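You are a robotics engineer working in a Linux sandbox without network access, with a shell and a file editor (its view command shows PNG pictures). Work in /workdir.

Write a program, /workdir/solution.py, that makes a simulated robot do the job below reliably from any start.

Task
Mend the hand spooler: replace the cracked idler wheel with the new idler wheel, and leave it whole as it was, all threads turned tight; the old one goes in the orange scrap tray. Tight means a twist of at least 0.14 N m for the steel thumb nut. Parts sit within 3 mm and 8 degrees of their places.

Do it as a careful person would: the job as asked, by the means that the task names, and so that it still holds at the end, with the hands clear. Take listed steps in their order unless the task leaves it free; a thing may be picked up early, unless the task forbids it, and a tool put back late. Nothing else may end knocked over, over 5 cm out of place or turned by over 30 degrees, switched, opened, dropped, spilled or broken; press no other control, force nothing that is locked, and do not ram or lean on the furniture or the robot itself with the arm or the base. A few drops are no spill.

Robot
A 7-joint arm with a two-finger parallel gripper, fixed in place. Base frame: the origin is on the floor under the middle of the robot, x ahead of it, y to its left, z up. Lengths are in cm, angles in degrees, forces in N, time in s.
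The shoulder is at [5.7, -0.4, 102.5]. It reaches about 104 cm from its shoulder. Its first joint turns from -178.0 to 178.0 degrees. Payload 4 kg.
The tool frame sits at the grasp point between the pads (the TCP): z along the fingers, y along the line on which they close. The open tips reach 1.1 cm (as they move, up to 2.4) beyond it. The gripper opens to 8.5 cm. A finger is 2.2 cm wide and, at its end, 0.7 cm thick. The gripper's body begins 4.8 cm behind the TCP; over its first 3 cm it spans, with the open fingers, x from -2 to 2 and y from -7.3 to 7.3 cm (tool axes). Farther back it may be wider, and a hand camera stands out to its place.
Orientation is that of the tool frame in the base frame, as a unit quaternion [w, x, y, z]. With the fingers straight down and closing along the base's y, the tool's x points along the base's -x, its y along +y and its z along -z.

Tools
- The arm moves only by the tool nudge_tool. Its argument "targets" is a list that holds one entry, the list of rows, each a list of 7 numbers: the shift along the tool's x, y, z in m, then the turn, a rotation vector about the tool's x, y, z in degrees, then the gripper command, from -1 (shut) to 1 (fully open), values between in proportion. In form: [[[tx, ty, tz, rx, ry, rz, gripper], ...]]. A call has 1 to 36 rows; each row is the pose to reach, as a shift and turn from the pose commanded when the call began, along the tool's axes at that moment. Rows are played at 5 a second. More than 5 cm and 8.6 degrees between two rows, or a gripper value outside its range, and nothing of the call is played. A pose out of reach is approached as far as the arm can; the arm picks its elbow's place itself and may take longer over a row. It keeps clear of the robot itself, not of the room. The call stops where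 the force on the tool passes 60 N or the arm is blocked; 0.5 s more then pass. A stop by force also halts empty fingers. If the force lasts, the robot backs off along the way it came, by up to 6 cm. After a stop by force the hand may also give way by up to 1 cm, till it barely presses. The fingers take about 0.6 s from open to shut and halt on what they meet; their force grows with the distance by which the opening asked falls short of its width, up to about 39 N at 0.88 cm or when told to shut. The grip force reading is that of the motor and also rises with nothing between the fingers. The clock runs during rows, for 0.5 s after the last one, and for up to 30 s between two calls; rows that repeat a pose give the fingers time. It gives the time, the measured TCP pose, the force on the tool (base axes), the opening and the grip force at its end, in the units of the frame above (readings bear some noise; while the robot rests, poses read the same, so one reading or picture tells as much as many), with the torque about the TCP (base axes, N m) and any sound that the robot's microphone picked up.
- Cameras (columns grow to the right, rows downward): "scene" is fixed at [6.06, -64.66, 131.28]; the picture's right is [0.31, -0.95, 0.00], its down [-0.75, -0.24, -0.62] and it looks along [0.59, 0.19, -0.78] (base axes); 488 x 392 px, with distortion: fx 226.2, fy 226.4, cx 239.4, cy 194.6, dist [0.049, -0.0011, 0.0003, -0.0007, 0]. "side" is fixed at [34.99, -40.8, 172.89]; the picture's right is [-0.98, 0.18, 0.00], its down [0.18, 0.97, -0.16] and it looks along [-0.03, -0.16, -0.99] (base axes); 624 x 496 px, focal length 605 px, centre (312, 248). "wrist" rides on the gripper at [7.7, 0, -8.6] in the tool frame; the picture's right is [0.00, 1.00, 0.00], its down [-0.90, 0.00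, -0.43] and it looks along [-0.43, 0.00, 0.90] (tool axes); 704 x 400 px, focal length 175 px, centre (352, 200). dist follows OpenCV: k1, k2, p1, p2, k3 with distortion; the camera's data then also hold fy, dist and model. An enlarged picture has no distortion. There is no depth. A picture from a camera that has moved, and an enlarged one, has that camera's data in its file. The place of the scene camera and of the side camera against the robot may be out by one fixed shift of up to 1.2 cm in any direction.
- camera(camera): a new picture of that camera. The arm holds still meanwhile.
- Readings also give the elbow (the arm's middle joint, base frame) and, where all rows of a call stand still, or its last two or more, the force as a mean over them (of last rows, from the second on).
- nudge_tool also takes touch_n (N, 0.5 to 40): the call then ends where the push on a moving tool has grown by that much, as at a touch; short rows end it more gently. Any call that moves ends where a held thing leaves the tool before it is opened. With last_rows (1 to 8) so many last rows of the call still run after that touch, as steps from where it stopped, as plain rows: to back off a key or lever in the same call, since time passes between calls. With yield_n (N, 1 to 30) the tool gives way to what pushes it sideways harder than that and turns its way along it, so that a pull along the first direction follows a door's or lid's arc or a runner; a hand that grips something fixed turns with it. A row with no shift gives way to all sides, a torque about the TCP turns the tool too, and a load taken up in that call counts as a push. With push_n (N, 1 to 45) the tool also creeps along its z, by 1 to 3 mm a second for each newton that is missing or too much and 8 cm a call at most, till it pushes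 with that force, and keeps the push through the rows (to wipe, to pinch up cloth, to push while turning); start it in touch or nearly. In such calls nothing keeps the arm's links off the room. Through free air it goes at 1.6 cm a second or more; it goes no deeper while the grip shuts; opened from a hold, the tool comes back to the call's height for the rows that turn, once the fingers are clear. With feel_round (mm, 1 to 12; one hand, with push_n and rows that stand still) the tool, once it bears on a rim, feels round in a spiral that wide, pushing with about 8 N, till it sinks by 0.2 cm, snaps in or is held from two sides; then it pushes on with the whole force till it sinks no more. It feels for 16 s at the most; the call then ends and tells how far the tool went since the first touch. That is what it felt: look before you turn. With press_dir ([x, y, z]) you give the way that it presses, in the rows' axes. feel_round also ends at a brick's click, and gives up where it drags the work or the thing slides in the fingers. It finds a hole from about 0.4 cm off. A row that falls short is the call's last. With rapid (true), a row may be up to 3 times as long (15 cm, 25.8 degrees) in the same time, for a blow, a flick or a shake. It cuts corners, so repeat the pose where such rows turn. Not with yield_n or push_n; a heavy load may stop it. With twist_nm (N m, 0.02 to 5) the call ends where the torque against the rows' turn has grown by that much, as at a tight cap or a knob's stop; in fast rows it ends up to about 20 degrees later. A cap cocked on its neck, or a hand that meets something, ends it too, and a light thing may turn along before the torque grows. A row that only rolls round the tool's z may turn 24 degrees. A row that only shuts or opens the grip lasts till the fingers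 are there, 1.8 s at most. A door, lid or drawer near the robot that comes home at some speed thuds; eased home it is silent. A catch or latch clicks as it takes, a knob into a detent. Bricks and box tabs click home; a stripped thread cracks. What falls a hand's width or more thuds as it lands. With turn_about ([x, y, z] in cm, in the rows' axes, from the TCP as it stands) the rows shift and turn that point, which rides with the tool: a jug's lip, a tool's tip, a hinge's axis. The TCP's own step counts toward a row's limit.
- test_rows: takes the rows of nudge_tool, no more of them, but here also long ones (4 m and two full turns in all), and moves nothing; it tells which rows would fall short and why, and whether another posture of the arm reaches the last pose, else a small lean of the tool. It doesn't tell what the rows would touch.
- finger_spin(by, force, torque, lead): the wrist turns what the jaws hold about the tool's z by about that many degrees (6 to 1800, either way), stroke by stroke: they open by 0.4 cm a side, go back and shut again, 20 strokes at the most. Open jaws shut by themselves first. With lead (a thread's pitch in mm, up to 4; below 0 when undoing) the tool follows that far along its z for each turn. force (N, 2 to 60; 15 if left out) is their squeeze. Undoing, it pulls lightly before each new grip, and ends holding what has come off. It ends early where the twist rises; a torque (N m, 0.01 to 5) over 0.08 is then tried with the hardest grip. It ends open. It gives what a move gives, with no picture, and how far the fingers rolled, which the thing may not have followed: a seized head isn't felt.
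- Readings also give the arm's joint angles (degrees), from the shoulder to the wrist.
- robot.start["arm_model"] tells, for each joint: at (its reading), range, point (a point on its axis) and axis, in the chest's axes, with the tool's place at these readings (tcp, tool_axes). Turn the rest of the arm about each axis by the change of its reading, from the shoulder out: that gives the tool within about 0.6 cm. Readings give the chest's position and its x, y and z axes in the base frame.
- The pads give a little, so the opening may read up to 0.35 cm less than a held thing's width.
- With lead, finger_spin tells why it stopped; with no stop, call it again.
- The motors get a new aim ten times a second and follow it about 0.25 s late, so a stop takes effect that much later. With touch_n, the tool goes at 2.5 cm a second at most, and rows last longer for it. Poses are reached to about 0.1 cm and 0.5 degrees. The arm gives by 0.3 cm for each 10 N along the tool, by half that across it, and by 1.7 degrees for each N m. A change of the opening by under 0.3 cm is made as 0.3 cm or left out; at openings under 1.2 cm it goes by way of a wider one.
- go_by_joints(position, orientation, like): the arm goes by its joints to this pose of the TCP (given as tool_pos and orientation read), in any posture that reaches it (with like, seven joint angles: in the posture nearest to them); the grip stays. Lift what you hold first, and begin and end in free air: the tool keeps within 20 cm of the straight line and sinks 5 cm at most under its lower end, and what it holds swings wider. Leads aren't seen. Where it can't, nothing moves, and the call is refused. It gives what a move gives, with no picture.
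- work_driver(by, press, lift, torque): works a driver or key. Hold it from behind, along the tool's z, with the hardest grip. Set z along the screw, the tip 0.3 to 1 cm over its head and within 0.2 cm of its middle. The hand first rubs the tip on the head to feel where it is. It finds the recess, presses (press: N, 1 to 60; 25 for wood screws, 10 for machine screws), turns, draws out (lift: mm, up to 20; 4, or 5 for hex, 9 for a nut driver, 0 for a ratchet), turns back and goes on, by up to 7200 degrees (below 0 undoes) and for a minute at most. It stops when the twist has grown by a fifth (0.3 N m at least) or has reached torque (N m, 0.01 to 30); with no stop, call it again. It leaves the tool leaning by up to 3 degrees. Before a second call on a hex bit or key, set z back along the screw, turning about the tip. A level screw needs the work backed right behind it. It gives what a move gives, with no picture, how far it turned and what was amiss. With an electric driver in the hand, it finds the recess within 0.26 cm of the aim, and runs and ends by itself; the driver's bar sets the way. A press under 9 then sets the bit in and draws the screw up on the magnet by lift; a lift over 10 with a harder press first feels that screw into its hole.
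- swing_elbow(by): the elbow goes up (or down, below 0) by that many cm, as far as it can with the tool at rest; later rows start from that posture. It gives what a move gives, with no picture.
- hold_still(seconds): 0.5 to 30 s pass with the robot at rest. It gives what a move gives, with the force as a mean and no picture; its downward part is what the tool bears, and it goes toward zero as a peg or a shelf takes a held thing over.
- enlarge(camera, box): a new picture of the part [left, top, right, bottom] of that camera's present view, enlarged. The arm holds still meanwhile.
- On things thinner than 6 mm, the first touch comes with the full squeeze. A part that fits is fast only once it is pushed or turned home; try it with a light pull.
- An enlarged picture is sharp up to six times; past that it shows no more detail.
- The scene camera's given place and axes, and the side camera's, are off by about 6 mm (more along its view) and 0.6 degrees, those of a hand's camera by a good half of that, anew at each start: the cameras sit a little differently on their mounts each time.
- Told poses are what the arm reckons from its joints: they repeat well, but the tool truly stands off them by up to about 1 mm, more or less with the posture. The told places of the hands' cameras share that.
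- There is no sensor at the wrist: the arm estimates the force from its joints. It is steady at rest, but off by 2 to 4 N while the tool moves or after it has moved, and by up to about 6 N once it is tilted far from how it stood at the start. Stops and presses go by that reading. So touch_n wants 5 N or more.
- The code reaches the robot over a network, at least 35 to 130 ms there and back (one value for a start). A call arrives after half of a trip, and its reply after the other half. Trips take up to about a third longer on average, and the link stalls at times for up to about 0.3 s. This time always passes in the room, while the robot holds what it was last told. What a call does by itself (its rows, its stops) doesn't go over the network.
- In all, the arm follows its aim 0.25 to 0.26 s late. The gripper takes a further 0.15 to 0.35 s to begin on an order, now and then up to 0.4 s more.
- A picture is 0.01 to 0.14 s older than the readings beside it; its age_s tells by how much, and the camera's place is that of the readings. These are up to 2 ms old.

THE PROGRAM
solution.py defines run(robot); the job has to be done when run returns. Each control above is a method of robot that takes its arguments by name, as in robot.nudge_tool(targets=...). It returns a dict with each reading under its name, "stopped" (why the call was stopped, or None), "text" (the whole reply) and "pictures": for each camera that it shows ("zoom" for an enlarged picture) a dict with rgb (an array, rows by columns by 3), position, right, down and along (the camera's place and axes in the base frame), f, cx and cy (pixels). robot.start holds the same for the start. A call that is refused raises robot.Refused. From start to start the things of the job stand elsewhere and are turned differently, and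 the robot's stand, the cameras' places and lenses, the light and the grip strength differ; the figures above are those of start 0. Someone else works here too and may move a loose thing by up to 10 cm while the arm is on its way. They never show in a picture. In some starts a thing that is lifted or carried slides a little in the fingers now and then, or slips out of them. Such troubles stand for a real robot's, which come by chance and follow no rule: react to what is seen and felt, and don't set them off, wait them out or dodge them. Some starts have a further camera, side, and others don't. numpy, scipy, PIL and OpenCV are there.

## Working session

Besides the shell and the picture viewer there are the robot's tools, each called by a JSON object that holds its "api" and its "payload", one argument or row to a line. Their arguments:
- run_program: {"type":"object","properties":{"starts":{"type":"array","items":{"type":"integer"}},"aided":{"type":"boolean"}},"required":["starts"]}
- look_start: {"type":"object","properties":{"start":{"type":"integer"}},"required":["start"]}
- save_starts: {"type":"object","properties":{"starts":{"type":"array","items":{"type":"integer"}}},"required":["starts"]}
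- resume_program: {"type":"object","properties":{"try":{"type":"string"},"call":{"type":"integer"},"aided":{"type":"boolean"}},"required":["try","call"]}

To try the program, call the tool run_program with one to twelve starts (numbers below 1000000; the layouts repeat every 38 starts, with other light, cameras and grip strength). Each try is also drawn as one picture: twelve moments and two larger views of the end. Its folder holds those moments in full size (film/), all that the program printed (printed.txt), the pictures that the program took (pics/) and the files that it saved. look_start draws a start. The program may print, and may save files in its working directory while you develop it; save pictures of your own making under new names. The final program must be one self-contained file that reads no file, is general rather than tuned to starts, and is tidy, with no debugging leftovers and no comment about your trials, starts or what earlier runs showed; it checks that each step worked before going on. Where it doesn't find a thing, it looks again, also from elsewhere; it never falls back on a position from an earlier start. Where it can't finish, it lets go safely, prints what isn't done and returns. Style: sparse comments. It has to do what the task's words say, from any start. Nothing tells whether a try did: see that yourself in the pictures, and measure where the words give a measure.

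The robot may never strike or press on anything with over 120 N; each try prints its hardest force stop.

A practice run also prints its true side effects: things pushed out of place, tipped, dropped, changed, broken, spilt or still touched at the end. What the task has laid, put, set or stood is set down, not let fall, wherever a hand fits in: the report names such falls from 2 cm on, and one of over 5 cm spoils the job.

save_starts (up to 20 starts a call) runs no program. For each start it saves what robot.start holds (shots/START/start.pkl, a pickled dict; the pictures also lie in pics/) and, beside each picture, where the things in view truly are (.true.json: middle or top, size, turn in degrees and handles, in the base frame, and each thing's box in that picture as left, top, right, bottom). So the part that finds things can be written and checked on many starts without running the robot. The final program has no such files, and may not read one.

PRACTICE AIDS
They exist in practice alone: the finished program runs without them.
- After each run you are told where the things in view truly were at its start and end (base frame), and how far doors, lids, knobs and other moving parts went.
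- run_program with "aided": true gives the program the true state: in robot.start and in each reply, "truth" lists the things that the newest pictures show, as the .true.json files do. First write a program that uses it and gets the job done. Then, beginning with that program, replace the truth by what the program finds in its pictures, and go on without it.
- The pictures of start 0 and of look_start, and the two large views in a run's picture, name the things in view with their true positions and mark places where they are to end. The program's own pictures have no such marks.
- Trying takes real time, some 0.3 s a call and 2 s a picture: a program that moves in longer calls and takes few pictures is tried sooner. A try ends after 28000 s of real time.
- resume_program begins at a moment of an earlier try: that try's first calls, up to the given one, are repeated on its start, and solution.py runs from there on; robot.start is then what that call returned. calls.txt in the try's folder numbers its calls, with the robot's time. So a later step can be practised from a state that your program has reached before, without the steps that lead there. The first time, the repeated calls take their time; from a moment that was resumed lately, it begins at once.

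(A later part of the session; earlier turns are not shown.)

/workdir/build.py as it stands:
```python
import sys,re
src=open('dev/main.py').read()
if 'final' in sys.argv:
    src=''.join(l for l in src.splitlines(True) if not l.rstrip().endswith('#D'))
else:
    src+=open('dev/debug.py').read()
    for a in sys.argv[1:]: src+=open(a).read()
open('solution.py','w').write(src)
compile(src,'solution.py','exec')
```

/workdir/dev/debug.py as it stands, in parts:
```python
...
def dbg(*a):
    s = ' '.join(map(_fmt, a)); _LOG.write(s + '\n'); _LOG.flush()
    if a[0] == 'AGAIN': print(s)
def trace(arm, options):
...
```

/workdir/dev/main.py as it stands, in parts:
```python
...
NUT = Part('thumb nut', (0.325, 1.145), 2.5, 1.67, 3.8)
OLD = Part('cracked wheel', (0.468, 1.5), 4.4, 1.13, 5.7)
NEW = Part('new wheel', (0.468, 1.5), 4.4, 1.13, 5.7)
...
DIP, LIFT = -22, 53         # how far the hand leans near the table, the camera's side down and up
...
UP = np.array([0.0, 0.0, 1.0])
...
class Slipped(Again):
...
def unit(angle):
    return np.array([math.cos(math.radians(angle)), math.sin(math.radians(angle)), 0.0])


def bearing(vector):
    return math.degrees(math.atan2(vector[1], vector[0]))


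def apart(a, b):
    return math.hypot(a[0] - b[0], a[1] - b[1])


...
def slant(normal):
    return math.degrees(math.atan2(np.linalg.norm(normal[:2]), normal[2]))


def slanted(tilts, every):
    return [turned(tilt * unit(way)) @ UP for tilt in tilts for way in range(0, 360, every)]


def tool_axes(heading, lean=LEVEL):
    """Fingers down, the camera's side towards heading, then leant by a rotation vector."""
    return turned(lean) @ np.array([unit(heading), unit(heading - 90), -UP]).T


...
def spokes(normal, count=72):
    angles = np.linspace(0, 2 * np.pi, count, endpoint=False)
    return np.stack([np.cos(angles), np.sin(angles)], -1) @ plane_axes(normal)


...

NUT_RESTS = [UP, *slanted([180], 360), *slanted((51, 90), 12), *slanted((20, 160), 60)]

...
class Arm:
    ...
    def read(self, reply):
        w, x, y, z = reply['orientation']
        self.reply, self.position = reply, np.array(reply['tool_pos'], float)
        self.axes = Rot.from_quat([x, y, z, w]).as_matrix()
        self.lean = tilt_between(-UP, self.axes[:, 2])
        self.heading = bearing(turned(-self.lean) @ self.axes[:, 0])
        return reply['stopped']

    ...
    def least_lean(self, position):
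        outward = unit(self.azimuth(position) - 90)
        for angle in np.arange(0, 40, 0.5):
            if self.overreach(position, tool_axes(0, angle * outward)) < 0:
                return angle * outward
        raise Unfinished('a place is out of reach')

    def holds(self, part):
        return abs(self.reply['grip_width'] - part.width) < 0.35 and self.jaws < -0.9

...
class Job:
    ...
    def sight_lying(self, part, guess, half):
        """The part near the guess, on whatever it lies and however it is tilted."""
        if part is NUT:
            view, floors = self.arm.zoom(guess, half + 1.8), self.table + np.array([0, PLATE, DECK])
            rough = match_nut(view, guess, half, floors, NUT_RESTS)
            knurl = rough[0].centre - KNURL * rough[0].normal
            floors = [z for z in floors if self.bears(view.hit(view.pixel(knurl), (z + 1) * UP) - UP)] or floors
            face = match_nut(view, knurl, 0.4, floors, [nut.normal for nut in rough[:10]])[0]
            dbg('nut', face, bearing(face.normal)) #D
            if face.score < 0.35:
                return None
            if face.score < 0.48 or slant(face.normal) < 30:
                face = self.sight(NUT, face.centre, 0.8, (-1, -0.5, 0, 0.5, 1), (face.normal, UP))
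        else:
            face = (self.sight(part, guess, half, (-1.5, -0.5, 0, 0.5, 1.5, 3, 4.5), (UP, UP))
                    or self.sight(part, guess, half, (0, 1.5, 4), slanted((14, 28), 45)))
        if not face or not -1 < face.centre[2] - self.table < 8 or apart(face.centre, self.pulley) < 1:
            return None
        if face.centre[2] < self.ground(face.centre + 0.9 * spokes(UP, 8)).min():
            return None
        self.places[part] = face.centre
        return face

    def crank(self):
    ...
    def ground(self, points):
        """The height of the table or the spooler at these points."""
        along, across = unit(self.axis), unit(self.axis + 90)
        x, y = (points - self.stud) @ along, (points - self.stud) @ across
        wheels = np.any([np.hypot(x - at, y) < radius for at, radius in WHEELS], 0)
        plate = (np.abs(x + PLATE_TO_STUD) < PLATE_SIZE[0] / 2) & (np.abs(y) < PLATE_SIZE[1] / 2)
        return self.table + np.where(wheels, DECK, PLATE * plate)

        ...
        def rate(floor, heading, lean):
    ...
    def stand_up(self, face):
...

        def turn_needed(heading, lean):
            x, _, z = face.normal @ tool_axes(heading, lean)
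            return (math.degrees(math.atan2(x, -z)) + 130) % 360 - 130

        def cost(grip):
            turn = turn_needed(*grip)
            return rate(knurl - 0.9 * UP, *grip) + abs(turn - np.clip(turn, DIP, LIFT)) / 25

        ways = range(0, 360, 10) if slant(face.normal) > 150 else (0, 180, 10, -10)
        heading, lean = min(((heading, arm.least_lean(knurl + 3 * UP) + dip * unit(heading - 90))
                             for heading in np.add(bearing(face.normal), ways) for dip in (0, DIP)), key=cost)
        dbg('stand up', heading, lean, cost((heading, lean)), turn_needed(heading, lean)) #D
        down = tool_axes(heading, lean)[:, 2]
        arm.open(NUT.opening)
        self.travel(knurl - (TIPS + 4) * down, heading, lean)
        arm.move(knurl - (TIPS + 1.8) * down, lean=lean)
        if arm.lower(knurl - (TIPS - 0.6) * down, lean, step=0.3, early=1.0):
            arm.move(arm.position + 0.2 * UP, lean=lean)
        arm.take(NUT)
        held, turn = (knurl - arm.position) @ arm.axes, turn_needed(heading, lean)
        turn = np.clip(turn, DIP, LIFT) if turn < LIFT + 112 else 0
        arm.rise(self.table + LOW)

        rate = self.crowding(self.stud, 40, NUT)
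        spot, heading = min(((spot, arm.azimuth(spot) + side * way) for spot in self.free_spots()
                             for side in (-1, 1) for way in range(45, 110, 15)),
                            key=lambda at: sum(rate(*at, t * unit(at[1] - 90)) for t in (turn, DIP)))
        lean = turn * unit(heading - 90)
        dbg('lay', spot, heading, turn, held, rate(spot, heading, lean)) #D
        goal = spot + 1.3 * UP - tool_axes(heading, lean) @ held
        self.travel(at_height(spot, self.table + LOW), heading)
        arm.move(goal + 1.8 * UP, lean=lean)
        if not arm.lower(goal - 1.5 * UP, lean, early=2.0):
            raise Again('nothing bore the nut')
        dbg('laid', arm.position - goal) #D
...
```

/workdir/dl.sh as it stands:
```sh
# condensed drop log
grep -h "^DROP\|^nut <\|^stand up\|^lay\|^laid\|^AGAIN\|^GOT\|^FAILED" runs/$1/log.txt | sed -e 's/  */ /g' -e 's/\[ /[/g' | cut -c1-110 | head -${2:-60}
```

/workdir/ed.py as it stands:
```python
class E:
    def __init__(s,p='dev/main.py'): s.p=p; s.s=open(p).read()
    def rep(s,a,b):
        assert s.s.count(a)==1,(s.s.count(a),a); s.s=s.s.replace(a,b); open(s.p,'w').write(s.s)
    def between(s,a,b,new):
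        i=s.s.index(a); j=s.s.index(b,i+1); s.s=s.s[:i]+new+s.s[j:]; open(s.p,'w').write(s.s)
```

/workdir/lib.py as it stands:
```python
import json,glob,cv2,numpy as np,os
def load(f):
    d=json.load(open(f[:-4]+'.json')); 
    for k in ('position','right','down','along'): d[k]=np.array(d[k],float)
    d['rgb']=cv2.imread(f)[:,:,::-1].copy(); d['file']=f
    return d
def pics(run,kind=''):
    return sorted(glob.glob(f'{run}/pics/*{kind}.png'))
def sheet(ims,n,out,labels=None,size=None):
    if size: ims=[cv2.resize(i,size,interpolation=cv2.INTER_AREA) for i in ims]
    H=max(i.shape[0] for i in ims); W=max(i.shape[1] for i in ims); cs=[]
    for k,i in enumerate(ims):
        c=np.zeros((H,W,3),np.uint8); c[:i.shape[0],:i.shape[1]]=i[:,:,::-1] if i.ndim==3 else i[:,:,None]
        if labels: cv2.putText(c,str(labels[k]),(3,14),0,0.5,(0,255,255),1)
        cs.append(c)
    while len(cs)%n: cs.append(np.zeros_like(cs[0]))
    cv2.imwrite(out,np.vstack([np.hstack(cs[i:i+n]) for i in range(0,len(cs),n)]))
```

```bash
cd /workdir; for s in 30 35 36 37 0; do echo == $s; bash dl.sh 020_start$s 30 | grep -v "^lay\|^laid"; done; tail -5 runs/020_start1/log.txt | cut -c1-220
```

```text
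== 30
nut <[26.03 -48.36 79.63] 0.0d q0.69> 0.00
DROP 0 0.19 ([25.9, -52.4, 76.4], 0)
nut <[25.86 -52.36 77.28] 0.0d q0.79> 0.00
AGAIN the thumb nut slipped out of the fingers
nut <[24.87 -52.68 77.28] 0.0d q0.79> 0.00
GOT 321.10
DROP 1 0.45 None
== 35
nut <[28.44 -49.45 79.72] 20.0d q0.66> -150.00
DROP 0 0.45 ([29.7, -55.6, 75.3], 90)
nut <[31.39 -54.89 75.2 ] 90.0d q0.30> -126.00
nut <[26.3 -52.03 79.57] 0.0d q0.52> 0.00
nut <[29.21 -54.81 75.2 ] 90.0d q0.62> 126.00
nut <[29.08 -54.92 75.2 ] 90.0d q0.57> 126.00
stand up 306.00 [17.8 12.93 0. ] 10.00 -112.00
nut <[11.74 -58.94 75.2 ] 90.0d q0.57> 138.00
stand up 138.00 [-14.72 -16.35 0. ] 1.99 68.00
nut <[25.32 -64.08 75.62] 0.0d q0.66> 0.00
GOT 382.70
DROP 1 0.46 ([23.6, -45.8, 74.8], 0)
nut <[23.47 -45.7 75.62] 0.0d q0.76> 0.00
GOT 410.60
DROP 2 0.32 ([47.0, -64.5, 75.3], 90)
nut <[33.81 -53.06 75.58] 51.0d q0.29> -114.00
nut <[26.32 -51.97 79.72] 20.0d q0.51> 90.00
nut <[28.43 -49.74 77.9 ] 180.0d q0.40> -90.00
nut <[33.01 -45.62 79.57] 0.0d q0.37> 0.00
nut <[26.34 -51.99 79.57] 0.0d q0.51> 0.00
nut <[8.69 -46.07 75.58] 51.0d q0.53> -30.00
nut <[8.68 -46.5 75.58] 51.0d q0.36> -42.00
nut <[8.6 -45.94 73.95] 180.0d q0.39> -90.00
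nut <[-5.87 -41.89 75.58] 51.0d q0.28> 90.00
nut <[8.6 -45.98 73.95] 180.0d q0.38> -90.00
nut <[24.62 -51.5 79.57] 0.0d q0.38> 0.00
== 36
nut <[19.51 -63.38 79.57] 0.0d q0.65> 0.00
DROP 0 0.36 ([13.2, -63.5, 76.9], 90)
nut <[13.21 -62.63 76.8 ] 90.0d q0.54> 90.00
stand up 270.00 [-0. 0. 0.] 19.42 -90.00
AGAIN the fingers missed the thumb nut
nut <[13.73 -62.64 76.8 ] 90.0d q0.56> 90.00
stand up 270.00 [-0. 0. 0.] 20.22 -90.00
AGAIN the fingers missed the thumb nut
nut <[13.75 -62.62 76.8 ] 90.0d q0.59> 90.00
stand up 270.00 [-0. 0. 0.] 20.22 -90.00
AGAIN the fingers missed the thumb nut
nut <[13.72 -62.63 76.8 ] 90.0d q0.60> 90.00
stand up 270.00 [-0. 0. 0.] 20.24 -90.00
AGAIN the fingers missed the thumb nut
nut <[13.75 -62.64 76.8 ] 90.0d q0.60> 90.00
stand up 270.00 [-0. 0. 0.] 20.23 -90.00
AGAIN the fingers missed the thumb nut
nut <[13.78 -62.65 76.8 ] 90.0d q0.59> 90.00
stand up 270.00 [-0. 0. 0.] 20.31 -90.00
AGAIN the fingers missed the thumb nut
nut <[13.75 -62.66 76.8 ] 90.0d q0.59> 90.00
stand up 270.00 [-0. 0. 0.] 20.29 -90.00
AGAIN the fingers missed the thumb nut
nut <[13.75 -62.63 76.8 ] 90.0d q0.60> 90.00
stand up 270.00 [-0. 0. 0.] 20.25 -90.00
AGAIN the fingers missed the thumb nut
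nut <[13.78 -62.64 76.8 ] 90.0d q0.58> 90.00
stand up 270.00 [-0. 0. 0.] 20.24 -90.00
AGAIN the fingers missed the thumb nut
FAILED the fingers missed the thumb nut
== 37
nut <[61.64 -40.49 79.6 ] 0.0d q0.66> 0.00
DROP 0 0.59 ([57.4, -36.8, 75.5], 131)
nut <[54.79 -36.54 75.61] 51.0d q0.19> 114.00
nut <[41.11 -48.42 75.8 ] 20.0d q0.46> 90.00
nut <[57.1 -36.75 75.61] 51.0d q0.37> 162.00
nut <[44.59 -24.83 75.8 ] 20.0d q0.37> -90.00
nut <[59.8 -43.21 79.6 ] 0.0d q0.45> 0.00
nut <[41.09 -48.42 75.8 ] 20.0d q0.46> 90.00
nut <[57.11 -36.78 75.61] 51.0d q0.37> 150.00
nut <[61.45 -41.33 79.18] 90.0d q0.32> 138.00
nut <[44.58 -24.84 75.8 ] 20.0d q0.37> -90.00
nut <[59.64 -42.95 79.6 ] 0.0d q0.48> 0.00
nut <[57.16 -36.82 75.61] 51.0d q0.39> 162.00
nut <[61.09 -40.03 79.75] 20.0d q0.29> 90.00
nut <[63.62 -35.05 79.75] 20.0d q0.38> -150.00
nut <[60.33 -38.09 76.83] 90.0d q0.30> 54.00
nut <[40.65 -48.27 75.61] 51.0d q0.48> 42.00
nut <[40.82 -48.77 75.8 ] 20.0d q0.44> 30.00
nut <[40.77 -48.5 73.98] 180.0d q0.39> -90.00
nut <[29.71 -52.06 75.61] 51.0d q0.25> 18.00
nut <[28.58 -59.77 75.61] 51.0d q0.28> -126.00
nut <[33.14 -54.75 75.23] 90.0d q0.22> 42.00
nut <[58.84 -44.14 79.6 ] 0.0d q0.40> 0.00
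nut <[40.77 -48.45 73.98] 180.0d q0.39> -90.00
nut <[29.71 -52.06 75.61] 51.0d q0.25> 18.00
nut <[60.09 -41.07 79.56] 51.0d q0.33> -150.00
nut <[24.64 -55.42 75.61] 51.0d q0.30> -138.00
nut <[40.78 -48.73 73.98] 180.0d q0.40> -90.00
nut <[28.11 -38.13 75.8 ] 20.0d q0.29> -150.00
nut <[29.22 -51.81 75.61] 51.0d q0.26> 126.00
== 0
nut <[27.52 -63.39 79.67] 0.0d q0.71> 0.00
DROP 0 0.20 ([23.9, -61.7, 76.4], 0)
nut <[23.85 -61.76 77.47] 20.0d q0.70> -90.00
GOT 351.70
DROP 1 0.41 ([19.4, -56.5, 74.8], 180)
nut <[22.56 -61.22 75.3 ] 90.0d q0.28> 54.00
nut <[19.33 -56.45 74.05] 180.0d q0.80> -90.00
nut <[19.33 -56.44 74.05] 180.0d q0.67> -90.00
stand up 190.00 [3.82 -21.67 0. ] 6.01 158.00
AGAIN the fingers missed the thumb nut
nut <[18.69 -55.99 75.87] 20.0d q0.24> -150.00
nut <[10.14 -54.61 74.05] 180.0d q0.78> -90.00
nut <[10.12 -54.59 74.05] 180.0d q0.74> -90.00
stand up -80.00 [21.67 3.82 0. ] 5.89 158.00
nut <[44.15 -46.68 75.68] 51.0d q0.57> 30.00
stand up 30.00 [0. -0. 0.] 2.67 51.00
nut <[22.41 -48.14 75.72] 0.0d q0.78> 0.00
GOT 489.10
DROP 2 0.64 ([16.0, -65.7, 74.8], 0)
nut <[15.99 -65.73 75.72] 0.0d q0.76> 0.00
GOT 519.70
DROP 3 0.70 None
sight thumb nut <[  9.56 -58.01  80.33] 0.0d q0.86>
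      t276.8 [  9.6  -57.95  81.51] h92.6 l0.2 j3 -27 j7 162 w3.76 F[-0.1, 0.2, -1.7]    
nut at [-0.02 -0.08  2.42] 0.60
      t296.4 [  9.59 -57.91  82.08] h102.7 l0.1 j3 -32 j7 170 w2.48 F[0.4, 0.0, -1.6] {'by': -360, 'force': 30, 'torque': 0.6, 'lead': -1} it has come off its thread and is still held   ste[  9.6 -58.   80.1]t0
      t297.8 [  9.64 -57.93  83.34] h95.1 l0.1 j3 -30 j7 163 w0.0 F[0.5, -1.4, -0.2] {'touch_n': 7} stopped in row 5: the held thing left the tool; the commande   ste[  9.6 -58.   79.5]t0
```

```bash
cd /workdir; python3 - <<'E'
from lib import *
ims=[]
for r in ('020_start0','020_start30','019_start31','018_start22'):
    f=sorted(glob.glob(f'runs/{r}/film/*')); print(r,[os.path.basename(x) for x in f][-3:])
    ims.append(cv2.imread(f[-1])[:,:,::-1])
    ims.append(load(pics(f'runs/{r}','scene')[-1])['rgb'])
sheet(ims,4,'v/a.png',size=(400,320))
E
grep -B3 "DROP 3" runs/020_start0/log.txt | cut -c1-200
```

```text
020_start0 ['09_449s.png', '10_526s.png', '11_533s.png']
020_start30 ['09_300s.png', '10_316s.png', '11_329s.png']
019_start31 ['09_301s.png', '10_317s.png', '11_317s.png']
018_start22 ['09_307s.png', '10_341s.png', '11_342s.png']
      t527.7 [ 20.46 -59.39  82.6 ] h2.6 l0.3 j3 -16 j7 70 w2.52 F[-1.2, -0.6, 0.4]    
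      t528.9 [ 17.32 -57.52  82.53] h2.6 l0.2 j3 -16 j7 72 w4.23 F[-0.3, -1.1, -0.7]    
      t533.2 [ 17.33 -57.52  82.53] h2.6 l0.3 j3 -16 j7 72 w0.0 F[-0.3, -0.7, -0.7]    
DROP 3 0.70 None
```

View /workdir/v/a.png

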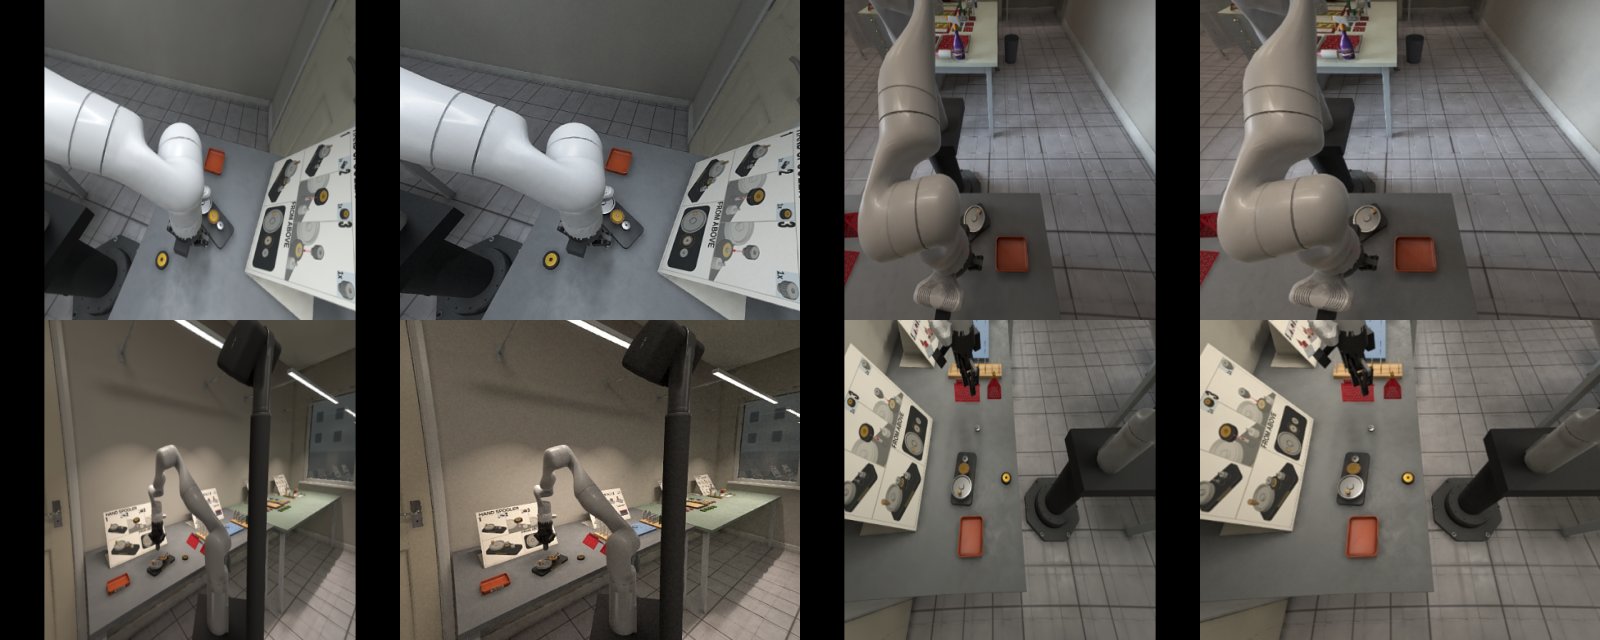

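```bash
cd /workdir; python3 - <<'E'
from ed import E
e=E()
e.rep("NUT_RESTS = [UP, *slanted([180], 360), *slanted((51, 90), 12), *slanted((20, 160), 60)]",
      "NUT_RESTS = [UP, *slanted([180], 360), *slanted((51, 90), 12), *slanted((70, 110, 131), 20), *slanted((22, 158), 45)]")
e.rep("        return abs(self.reply['grip_width'] - part.width) < 0.35 and self.jaws < -0.9",
      "        return part.height - 0.35 < self.reply['grip_width'] < part.width + 0.4 and self.jaws < -0.9")
e.rep("""        if not face or not -1 < face.centre[2] - self.table < 8 or apart(face.centre, self.pulley) < 1:
            return None
        if face.centre[2] < self.ground(face.centre + 0.9 * spokes(UP, 8)).min():
            return None
        self.places[part] = face.centre
        return face
""",'''        if not face or not self.may_lie(part, face.centre):
            return None
        self.places[part] = face.centre
        return face

    def may_lie(self, part, point):
        """False out of reach, in the air, inside the spooler, and where a look-alike is known to be."""
        others = [self.pulley] + [place for other, place in self.places.items() if other not in (part, NUT)]
        return (apart(point, self.arm.shoulder) < 86
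                and self.ground(point + 0.9 * spokes(UP, 8)).min() - 0.5 < point[2] < self.table + 8
                and not any(apart(point, other) < 1.2 and point[2] < other[2] + 0.9 for other in others))
''')
e.between("        def turn_needed(","        down = tool_axes(heading, lean)[:, 2]",'''        def turns(heading, lean):
            """The lean to put it down with after that grasp, and the nut's tilt that is then left."""
            x, y, z = face.normal @ tool_axes(heading, lean)
            needed = (math.degrees(math.atan2(x, -z)) + 130) % 360 - 130
            turn = np.clip(needed, DIP, LIFT)
            return (0, 140) if abs(y) > 0.6 or abs(needed - turn) > 112 else (turn, abs(needed - turn))

        ways = range(0, 360, 10) if slant(face.normal) > 150 else (0, 10, -10, 180, 90, -90)
        heading, lean = min(((heading, arm.least_lean(knurl + 3 * UP) + dip * unit(heading - 90))
                             for heading in np.add(bearing(face.normal), ways) for dip in (0, DIP)),
                            key=lambda grasp: rate(knurl - 0.9 * UP, *grasp) + turns(*grasp)[1] / 20)
        dbg('stand up', heading, lean, rate(knurl - 0.9 * UP, heading, lean), turns(heading, lean)) #D
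''')
e.rep("""        held, turn = (knurl - arm.position) @ arm.axes, turn_needed(heading, lean)
        turn = np.clip(turn, DIP, LIFT) if turn < LIFT + 112 else 0
""","""        held, turn = (knurl - arm.position) @ arm.axes, turns(heading, lean)[0]
""")
e.rep("""                            key=lambda at: sum(rate(*at, t * unit(at[1] - 90)) for t in (turn, DIP)))""",
"""                            key=lambda at: 0.03 * apart(at[0], knurl)
                            + sum(rate(*at, angle * unit(at[1] - 90)) for angle in (turn, DIP)))""")
E
cat > dev/exp_slip.py <<'E'

import random
_play = Arm.play; _drops = {}
def play(self, rows, **options):
    n = _drops.get(self.load, 0)
    far = np.linalg.norm(rows[-1][:3]) > 0.02
    if self.load and not options and far and n < 2 and np.linalg.norm(self.lean) < 15 and random.random() < (0.2 if self.load is NUT else 0.3):
        _drops[self.load] = n + 1
        k = random.randrange(1, len(rows)); w = (self.load.width + 1.5) / 4.25 - 1
        seq = (list(rows[:k + 4]) + [rows[-1]] * 4)[:k + 4]
        seq += [seq[-1]] * 5
        self.read(self.robot.nudge_tool(targets=[[[*map(float, r), w if k - 1 <= i < k + 4 else -1.0] for i, r in enumerate(seq)]]))
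        trace(self, {}); dbg('DROP', self.load.name, self.position, [(x['name'][:3], x['centre'], x['tilt']) for x in self.reply.get('truth') or [] if x['name'][:3] == {NUT: 'ste', OLD: 'cra', NEW: 'new'}[self.load]])
        part, self.load = self.load, None
        raise Slipped(part)
    return _play(self, rows, **options)
Arm.play = play
E
python3 build.py dev/exp_slip.py
```

```text
(no output)
```

{"api": "run_program", "payload": {
  "starts": [36,37,0,22,23,24],
  "aided": true
}}

```text
start 36: the program crashed; ended at 502 s after 167 calls; force stops 0; side effects: none; picture: runs/021_start36/film.png
truly, at the start (base frame, cm): hand spooler middle [21.2, -63.0, 76.4], turned -166.0 degrees; new idler wheel middle [-1.2, -58.0, 74.6], turned -18.0 degrees; steel thumb nut middle [19.5, -63.4, 78.9], turned -166.0 degrees; cracked idler wheel middle [19.5, -63.4, 77.4], turned -166.0 degrees; tray top [15.0, -44.7, 74.4], turned -132.0 degrees; orange scrap tray middle [15.0, -44.7, 75.0], turned -132.0 degrees; crank wheel middle [25.7, -61.8, 77.4], turned to 0.0 degrees (shut 0.0, open 360.0); bobbin pulley middle [16.1, -64.3, 77.5], turned to 0.0 degrees (shut 0.0, open 360.0)
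truly, at the end (base frame, cm): hand spooler middle [21.2, -63.0, 76.4], turned -166.0 degrees; new idler wheel middle [-1.2, -58.0, 74.6], turned -18.0 degrees; steel thumb nut middle [1.8, -48.2, 74.8], turned 122.0 degrees; cracked idler wheel middle [19.1, -56.6, 74.6], turned 177.0 degrees; tray top [15.0, -44.7, 74.4], turned -132.0 degrees; orange scrap tray middle [15.0, -44.7, 75.0], turned -132.0 degrees; crank wheel middle [25.7, -61.8, 77.4], turned to -0.0 degrees (shut 0.0, open 360.0); bobbin pulley middle [16.1, -64.3, 77.5], turned to -0.0 degrees (shut 0.0, open 360.0); hand spooler leaflet middle [23.9, -87.1, 87.3], turned -169.0 degrees; lace spire middle [-24.0, -44.7, 78.9], turned -180.0 degrees; lace roof middle [-23.5, -58.7, 77.3], turned -90.0 degrees
truly, parts that move: crank wheel turns from 0 (shut) to 360 (open) degrees: 0 at the start, 0 to 0 on the way, -0 at the end; bobbin pulley turns from 0 (shut) to 360 (open) degrees: 0 at the start, 0 to 0 on the way, -0 at the end
AGAIN the thumb nut slipped out of the fingers
AGAIN the thumb nut slipped out of the fingers
Traceback (most recent call last):
  File "solution.py", line 1132, in run
    job.attempt(steps[0][0])
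    ~~~~~~~~~~~^^^^^^^^^^^^^
  File "solution.py", line 1101, in attempt
    return step()
  File "solution.py", line 1046, in scrap_old_wheel
    self.travel(at_height(floor - 5 * unit(heading), self.table + LOW), heading)
    ~~~~~~~~~~~^^^^^^^^^^^^^^^^^^^^^^^^^^^^^^^^^^^^^^^^^^^^^^^^^^^^^^^^^^^^^^^^^
  File "solution.py", line 762, in travel
    arm.move(at_height(position, max(position[2], clear)), heading, lean, step=2.0 if arm.load else 4.0)
    ~~~~~~~~^^^^^^^^^^^^^^^^^^^^^^^^^^^^^^^^^^^^^^^^^^^^^^^^^^^^^^^^^^^^^^^^^^^^^^^^^^^^^^^^^^^^^^^^^^^^
  File "solution.py", line 447, in move
    stopped = self.play(rows + rows[-1:] * (0 if options else 2), **options)
  File "solution.py", line 1183, in play
    trace(self, {}); dbg('DROP', self.load.name, self.position, [(x['name'][:3], x['centre'], x['tilt']) for x in self.reply.get('truth') or [] if x['name'][:3] == {NUT: 'ste', OLD: 'cra', NEW: 'new'}[self.load]])
                                                                                              ~^^^^^^^^
KeyError: 'tilt'

start 37: the program crashed; ended at 359 s after 84 calls; force stops 0; side effects: none; picture: runs/021_start37/film.png
truly, at the start (base frame, cm): hand spooler middle [62.4, -38.9, 76.4], turned -114.0 degrees; new idler wheel middle [40.6, -48.6, 74.6], turned -124.0 degrees; steel thumb nut middle [61.7, -40.5, 78.9], turned -114.0 degrees; cracked idler wheel middle [61.7, -40.5, 77.4], turned -114.0 degrees; tray top [76.9, -20.3, 74.4], turned -135.0 degrees
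truly, at the end (base frame, cm): hand spooler middle [62.4, -38.9, 76.4], turned -114.0 degrees; new idler wheel middle [40.6, -48.6, 74.6], turned -124.0 degrees; steel thumb nut middle [51.2, -34.8, 74.8], turned 112.0 degrees; cracked idler wheel middle [77.0, -20.5, 75.0], turned -30.0 degrees; tray top [76.8, -20.3, 74.4], turned -135.0 degrees; orange scrap tray middle [76.8, -20.3, 75.0], turned -135.0 degrees; crank wheel middle [64.3, -34.7, 77.4], turned to -0.0 degrees (shut 0.0, open 360.0); bobbin pulley middle [60.3, -43.7, 77.5], turned to -0.0 degrees (shut 0.0, open 360.0); hand spooler leaflet middle [79.0, -59.0, 87.3], turned -118.0 degrees
truly, parts that move: crank wheel turns from 0 (shut) to 360 (open) degrees: 0 at the start, 0 to 0 on the way, -0 at the end; bobbin pulley turns from 0 (shut) to 360 (open) degrees: 0 at the start, 0 to 0 on the way, -0 at the end
Traceback (most recent call last):
  File "solution.py", line 1132, in run
    job.attempt(steps[0][0])
    ~~~~~~~~~~~^^^^^^^^^^^^^
  File "solution.py", line 1101, in attempt
    return step()
  File "solution.py", line 1052, in scrap_old_wheel
    self.set_down(floor, heading)
    ~~~~~~~~~~~~~^^^^^^^^^^^^^^^^
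  File "solution.py", line 876, in set_down
    self.travel(at_height(floor, self.table + LOW), heading)
    ~~~~~~~~~~~^^^^^^^^^^^^^^^^^^^^^^^^^^^^^^^^^^^^^^^^^^^^^
  File "solution.py", line 762, in travel
    arm.move(at_height(position, max(position[2], clear)), heading, lean, step=2.0 if arm.load else 4.0)
    ~~~~~~~~^^^^^^^^^^^^^^^^^^^^^^^^^^^^^^^^^^^^^^^^^^^^^^^^^^^^^^^^^^^^^^^^^^^^^^^^^^^^^^^^^^^^^^^^^^^^
  File "solution.py", line 447, in move
    stopped = self.play(rows + rows[-1:] * (0 if options else 2), **options)
  File "solution.py", line 1183, in play
    trace(self, {}); dbg('DROP', self.load.name, self.position, [(x['name'][:3], x['centre'], x['tilt']) for x in self.reply.get('truth') or [] if x['name'][:3] == {NUT: 'ste', OLD: 'cra', NEW: 'new'}[self.load]])
                                                                                              ~^^^^^^^^
KeyError: 'tilt'

start 0: the program crashed; ended at 455 s after 133 calls; force stops 0; side effects: hw worn was dropped, not set down; picture: runs/021_start0/film.png
truly, at the start (base frame, cm): hand spooler middle [28.4, -61.9, 76.4], turned -120.0 degrees; new idler wheel middle [11.8, -49.4, 74.6], turned -13.0 degrees; steel thumb nut middle [27.5, -63.4, 78.9], turned -120.0 degrees; cracked idler wheel middle [27.5, -63.4, 77.4], turned -120.0 degrees; tray top [50.0, -58.7, 74.4], turned 180.0 degrees; crank wheel middle [30.7, -57.9, 77.4], turned to 0.0 degrees (shut 0.0, open 360.0); orange scrap tray middle [50.0, -58.7, 75.0], turned 180.0 degrees; bobbin pulley middle [25.8, -66.5, 77.5], turned to 0.0 degrees (shut 0.0, open 360.0)
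truly, at the end (base frame, cm): hand spooler middle [28.4, -61.9, 76.4], turned -120.0 degrees; new idler wheel middle [11.8, -49.4, 74.6], turned -13.0 degrees; steel thumb nut middle [22.5, -48.7, 74.8], turned 121.0 degrees; cracked idler wheel middle [46.5, -49.9, 74.6], turned 78.0 degrees; tray top [50.0, -58.8, 74.4], turned -179.0 degrees; orange scrap tray middle [50.0, -58.8, 75.0], turned -179.0 degrees; crank wheel middle [30.7, -57.9, 77.4], turned to -0.0 degrees (shut 0.0, open 360.0); bobbin pulley middle [25.8, -66.5, 77.5], turned to -0.0 degrees (shut 0.0, open 360.0); hand spooler leaflet middle [36.1, -91.1, 87.3], turned 166.0 degrees
truly, parts that move: crank wheel turns from 0 (shut) to 360 (open) degrees: 0 at the start, 0 to 0 on the way, -0 at the end; bobbin pulley turns from 0 (shut) to 360 (open) degrees: 0 at the start, 0 to 0 on the way, -0 at the end
AGAIN the thumb nut slipped out of the fingers
AGAIN the thumb nut slipped out of the fingers
Traceback (most recent call last):
  File "solution.py", line 1132, in run
    job.attempt(steps[0][0])
    ~~~~~~~~~~~^^^^^^^^^^^^^
  File "solution.py", line 1101, in attempt
    return step()
  File "solution.py", line 1046, in scrap_old_wheel
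    self.travel(at_height(floor - 5 * unit(heading), self.table + LOW), heading)
    ~~~~~~~~~~~^^^^^^^^^^^^^^^^^^^^^^^^^^^^^^^^^^^^^^^^^^^^^^^^^^^^^^^^^^^^^^^^^
  File "solution.py", line 762, in travel
    arm.move(at_height(position, max(position[2], clear)), heading, lean, step=2.0 if arm.load else 4.0)
    ~~~~~~~~^^^^^^^^^^^^^^^^^^^^^^^^^^^^^^^^^^^^^^^^^^^^^^^^^^^^^^^^^^^^^^^^^^^^^^^^^^^^^^^^^^^^^^^^^^^^
  File "solution.py", line 447, in move
    stopped = self.play(rows + rows[-1:] * (0 if options else 2), **options)
  File "solution.py", line 1183, in play
    trace(self, {}); dbg('DROP', self.load.name, self.position, [(x['name'][:3], x['centre'], x['tilt']) for x in self.reply.get('truth') or [] if x['name'][:3] == {NUT: 'ste', OLD: 'cra', NEW: 'new'}[self.load]])
                                                                                              ~^^^^^^^^
KeyError: 'tilt'

start 22: the program crashed; ended at 355 s after 85 calls; force stops 0; side effects: none; picture: runs/021_start22/film.png
truly, at the start (base frame, cm): hand spooler middle [11.3, -62.6, 76.4], turned 176.0 degrees; new idler wheel middle [11.7, -45.0, 74.6], turned 87.0 degrees; steel thumb nut middle [9.5, -62.5, 78.9], turned 176.0 degrees; cracked idler wheel middle [9.5, -62.5, 77.4], turned 176.0 degrees; tray top [30.0, -58.7, 74.4], turned 180.0 degrees; crank wheel middle [15.9, -63.0, 77.4], turned to 0.0 degrees (shut 0.0, open 360.0); orange scrap tray middle [30.0, -58.7, 75.0], turned 180.0 degrees; bobbin pulley middle [6.0, -62.3, 77.5], turned to 0.0 degrees (shut 0.0, open 360.0)
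truly, at the end (base frame, cm): hand spooler middle [11.3, -62.6, 76.4], turned 176.0 degrees; new idler wheel middle [11.7, -45.0, 74.6], turned 87.0 degrees; steel thumb nut middle [-5.5, -62.0, 74.8], turned 32.0 degrees; cracked idler wheel middle [30.4, -48.8, 74.6], turned 104.0 degrees; tray top [30.0, -58.7, 74.4], turned 180.0 degrees; orange scrap tray middle [30.0, -58.7, 75.0], turned 180.0 degrees; crank wheel middle [15.9, -63.0, 77.4], turned to -0.0 degrees (shut 0.0, open 360.0); bobbin pulley middle [6.0, -62.3, 77.5], turned to 0.0 degrees (shut 0.0, open 360.0); hand spooler leaflet middle [7.3, -89.1, 87.3], turned -179.0 degrees
truly, parts that move: crank wheel turns from 0 (shut) to 360 (open) degrees: 0 at the start, 0 to 0 on the way, -0 at the end; bobbin pulley turns from 0 (shut) to 360 (open) degrees: 0 at the start, 0 to 0 on the way, 0 at the end
Traceback (most recent call last):
  File "solution.py", line 1132, in run
    job.attempt(steps[0][0])
    ~~~~~~~~~~~^^^^^^^^^^^^^
  File "solution.py", line 1101, in attempt
    return step()
  File "solution.py", line 1046, in scrap_old_wheel
    self.travel(at_height(floor - 5 * unit(heading), self.table + LOW), heading)
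    ~~~~~~~~~~~^^^^^^^^^^^^^^^^^^^^^^^^^^^^^^^^^^^^^^^^^^^^^^^^^^^^^^^^^^^^^^^^^
  File "solution.py", line 764, in travel
    arm.move(position, lean=lean, step=2.5)
    ~~~~~~~~^^^^^^^^^^^^^^^^^^^^^^^^^^^^^^^
  File "solution.py", line 447, in move
    stopped = self.play(rows + rows[-1:] * (0 if options else 2), **options)
  File "solution.py", line 1183, in play
    trace(self, {}); dbg('DROP', self.load.name, self.position, [(x['name'][:3], x['centre'], x['tilt']) for x in self.reply.get('truth') or [] if x['name'][:3] == {NUT: 'ste', OLD: 'cra', NEW: 'new'}[self.load]])
                                                                                              ~^^^^^^^^
KeyError: 'tilt'

start 23: the program crashed; ended at 332 s after 83 calls; force stops 0; side effects: none; picture: runs/021_start23/film.png
truly, at the start (base frame, cm): hand spooler middle [19.3, -57.0, 76.4], turned -149.0 degrees; new idler wheel middle [-1.2, -59.6, 74.6], turned -161.0 degrees; steel thumb nut middle [17.7, -57.9, 78.9], turned -149.0 degrees; cracked idler wheel middle [17.7, -57.9, 77.4], turned -149.0 degrees; tray top [45.0, -58.7, 74.4], turned 180.0 degrees; lace spire middle [-14.0, -49.7, 78.9], turned 180.0 degrees; lace fence middle [-26.0, -46.9, 76.8], turned -180.0 degrees; lace fence middle [-26.0, -50.7, 76.8], turned -180.0 degrees; lace fence middle [-26.0, -54.5, 76.8], turned -180.0 degrees; tall lace wall middle [-26.0, -62.2, 81.1], turned -180.0 degrees; lace fence middle [-26.0, -58.3, 76.8], turned -180.0 degrees; lace roof middle [-13.5, -63.7, 77.3], turned -90.0 degrees; tall lace wall middle [-26.0, -66.0, 81.1], turned -180.0 degrees; narrow panel holder middle [-26.0, -60.2, 74.9], turned 180.0 degrees
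truly, at the end (base frame, cm): hand spooler middle [19.3, -56.9, 76.4], turned -149.0 degrees; new idler wheel middle [-1.2, -59.6, 74.6], turned -161.0 degrees; steel thumb nut middle [10.7, -49.0, 74.8], turned -100.0 degrees; cracked idler wheel middle [44.2, -53.9, 76.1], turned -94.0 degrees; tray top [45.0, -58.8, 74.4], turned -180.0 degrees; orange scrap tray middle [45.0, -58.8, 75.0], turned -180.0 degrees; crank wheel middle [23.3, -54.6, 77.4], turned to 0.0 degrees (shut 0.0, open 360.0); bobbin pulley middle [14.8, -59.6, 77.5], turned to 0.0 degrees (shut 0.0, open 360.0); hand spooler leaflet middle [27.8, -81.5, 87.3], turned 180.0 degrees
truly, parts that move: crank wheel turns from 0 (shut) to 360 (open) degrees: 0 at the start, 0 to 0 on the way, 0 at the end; bobbin pulley turns from 0 (shut) to 360 (open) degrees: 0 at the start, 0 to 0 on the way, 0 at the end
Traceback (most recent call last):
  File "solution.py", line 1132, in run
    job.attempt(steps[0][0])
    ~~~~~~~~~~~^^^^^^^^^^^^^
  File "solution.py", line 1101, in attempt
    return step()
  File "solution.py", line 1046, in scrap_old_wheel
    self.travel(at_height(floor - 5 * unit(heading), self.table + LOW), heading)
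    ~~~~~~~~~~~^^^^^^^^^^^^^^^^^^^^^^^^^^^^^^^^^^^^^^^^^^^^^^^^^^^^^^^^^^^^^^^^^
  File "solution.py", line 764, in travel
    arm.move(position, lean=lean, step=2.5)
    ~~~~~~~~^^^^^^^^^^^^^^^^^^^^^^^^^^^^^^^
  File "solution.py", line 447, in move
    stopped = self.play(rows + rows[-1:] * (0 if options else 2), **options)
  File "solution.py", line 1183, in play
    trace(self, {}); dbg('DROP', self.load.name, self.position, [(x['name'][:3], x['centre'], x['tilt']) for x in self.reply.get('truth') or [] if x['name'][:3] == {NUT: 'ste', OLD: 'cra', NEW: 'new'}[self.load]])
                                                                                              ~^^^^^^^^
KeyError: 'tilt'

start 24: the program crashed; ended at 344 s after 86 calls; force stops 0; side effects: none; picture: runs/021_start24/film.png
truly, at the start (base frame, cm): hand spooler middle [50.2, -28.2, 76.4], turned -179.0 degrees; new idler wheel middle [34.7, -40.1, 74.6], turned 158.0 degrees; steel thumb nut middle [48.4, -28.2, 78.9], turned -179.0 degrees; cracked idler wheel middle [48.4, -28.2, 77.4], turned -179.0 degrees; tray top [62.7, -13.2, 74.4], turned -135.0 degrees; orange scrap tray middle [62.7, -13.2, 75.0], turned -135.0 degrees
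truly, at the end (base frame, cm): hand spooler middle [50.2, -28.2, 76.4], turned -179.0 degrees; new idler wheel middle [34.7, -40.1, 74.6], turned 158.0 degrees; steel thumb nut middle [46.5, -16.7, 74.8], turned -49.0 degrees; cracked idler wheel middle [55.4, -14.3, 76.1], turned -122.0 degrees; tray top [62.8, -13.3, 74.4], turned -134.0 degrees; orange scrap tray middle [62.8, -13.3, 75.0], turned -134.0 degrees; crank wheel middle [54.8, -28.2, 77.4], turned to -0.0 degrees (shut 0.0, open 360.0); bobbin pulley middle [44.9, -28.3, 77.5], turned to -0.0 degrees (shut 0.0, open 360.0); hand spooler leaflet middle [62.2, -53.6, 87.3], turned -142.0 degrees
truly, parts that move: bobbin pulley turns from 0 (shut) to 360 (open) degrees: 0 at the start, 0 to 0 on the way, -0 at the end; crank wheel turns from 0 (shut) to 360 (open) degrees: 0 at the start, 0 to 0 on the way, -0 at the end
Traceback (most recent call last):
  File "solution.py", line 1132, in run
    job.attempt(steps[0][0])
    ~~~~~~~~~~~^^^^^^^^^^^^^
  File "solution.py", line 1101, in attempt
    return step()
  File "solution.py", line 1046, in scrap_old_wheel
    self.travel(at_height(floor - 5 * unit(heading), self.table + LOW), heading)
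    ~~~~~~~~~~~^^^^^^^^^^^^^^^^^^^^^^^^^^^^^^^^^^^^^^^^^^^^^^^^^^^^^^^^^^^^^^^^^
  File "solution.py", line 764, in travel
    arm.move(position, lean=lean, step=2.5)
    ~~~~~~~~^^^^^^^^^^^^^^^^^^^^^^^^^^^^^^^
  File "solution.py", line 447, in move
    stopped = self.play(rows + rows[-1:] * (0 if options else 2), **options)
  File "solution.py", line 1183, in play
    trace(self, {}); dbg('DROP', self.load.name, self.position, [(x['name'][:3], x['centre'], x['tilt']) for x in self.reply.get('truth') or [] if x['name'][:3] == {NUT: 'ste', OLD: 'cra', NEW: 'new'}[self.load]])
                                                                                              ~^^^^^^^^
KeyError: 'tilt'
```

```bash
cd /workdir && cat dev/exp_slip.py && wc -l dev/main.py && ls
```

```text
import random
_play = Arm.play; _drops = {}
def play(self, rows, **options):
    n = _drops.get(self.load, 0)
    far = np.linalg.norm(rows[-1][:3]) > 0.02
    if self.load and not options and far and n < 2 and np.linalg.norm(self.lean) < 15 and random.random() < (0.2 if self.load is NUT else 0.3):
        _drops[self.load] = n + 1
        k = random.randrange(1, len(rows)); w = (self.load.width + 1.5) / 4.25 - 1
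        seq = (list(rows[:k + 4]) + [rows[-1]] * 4)[:k + 4]
        seq += [seq[-1]] * 5
        self.read(self.robot.nudge_tool(targets=[[[*map(float, r), w if k - 1 <= i < k + 4 else -1.0] for i, r in enumerate(seq)]]))
        trace(self, {}); dbg('DROP', self.load.name, self.position, [(x['name'][:3], x['centre'], x['tilt']) for x in self.reply.get('truth') or [] if x['name'][:3] == {NUT: 'ste', OLD: 'cra', NEW: 'new'}[self.load]])
        part, self.load = self.load, None
        raise Slipped(part)
    return _play(self, rows, **options)
Arm.play = play
1141 dev/main.py
build.py
cal.py
cal2.py
cal3.py
coarse.py
dev
dl.sh
ed.py
lg.sh
lib.py
log.txt
m.py
mont.py
mounts.pkl
pics
pr.sh
runs
shots
solution.py
start0
t1.py
t2.py
t3.py
t4.py
t5.py
t6.py
tab.py
tab2.py
v
zs.py
```

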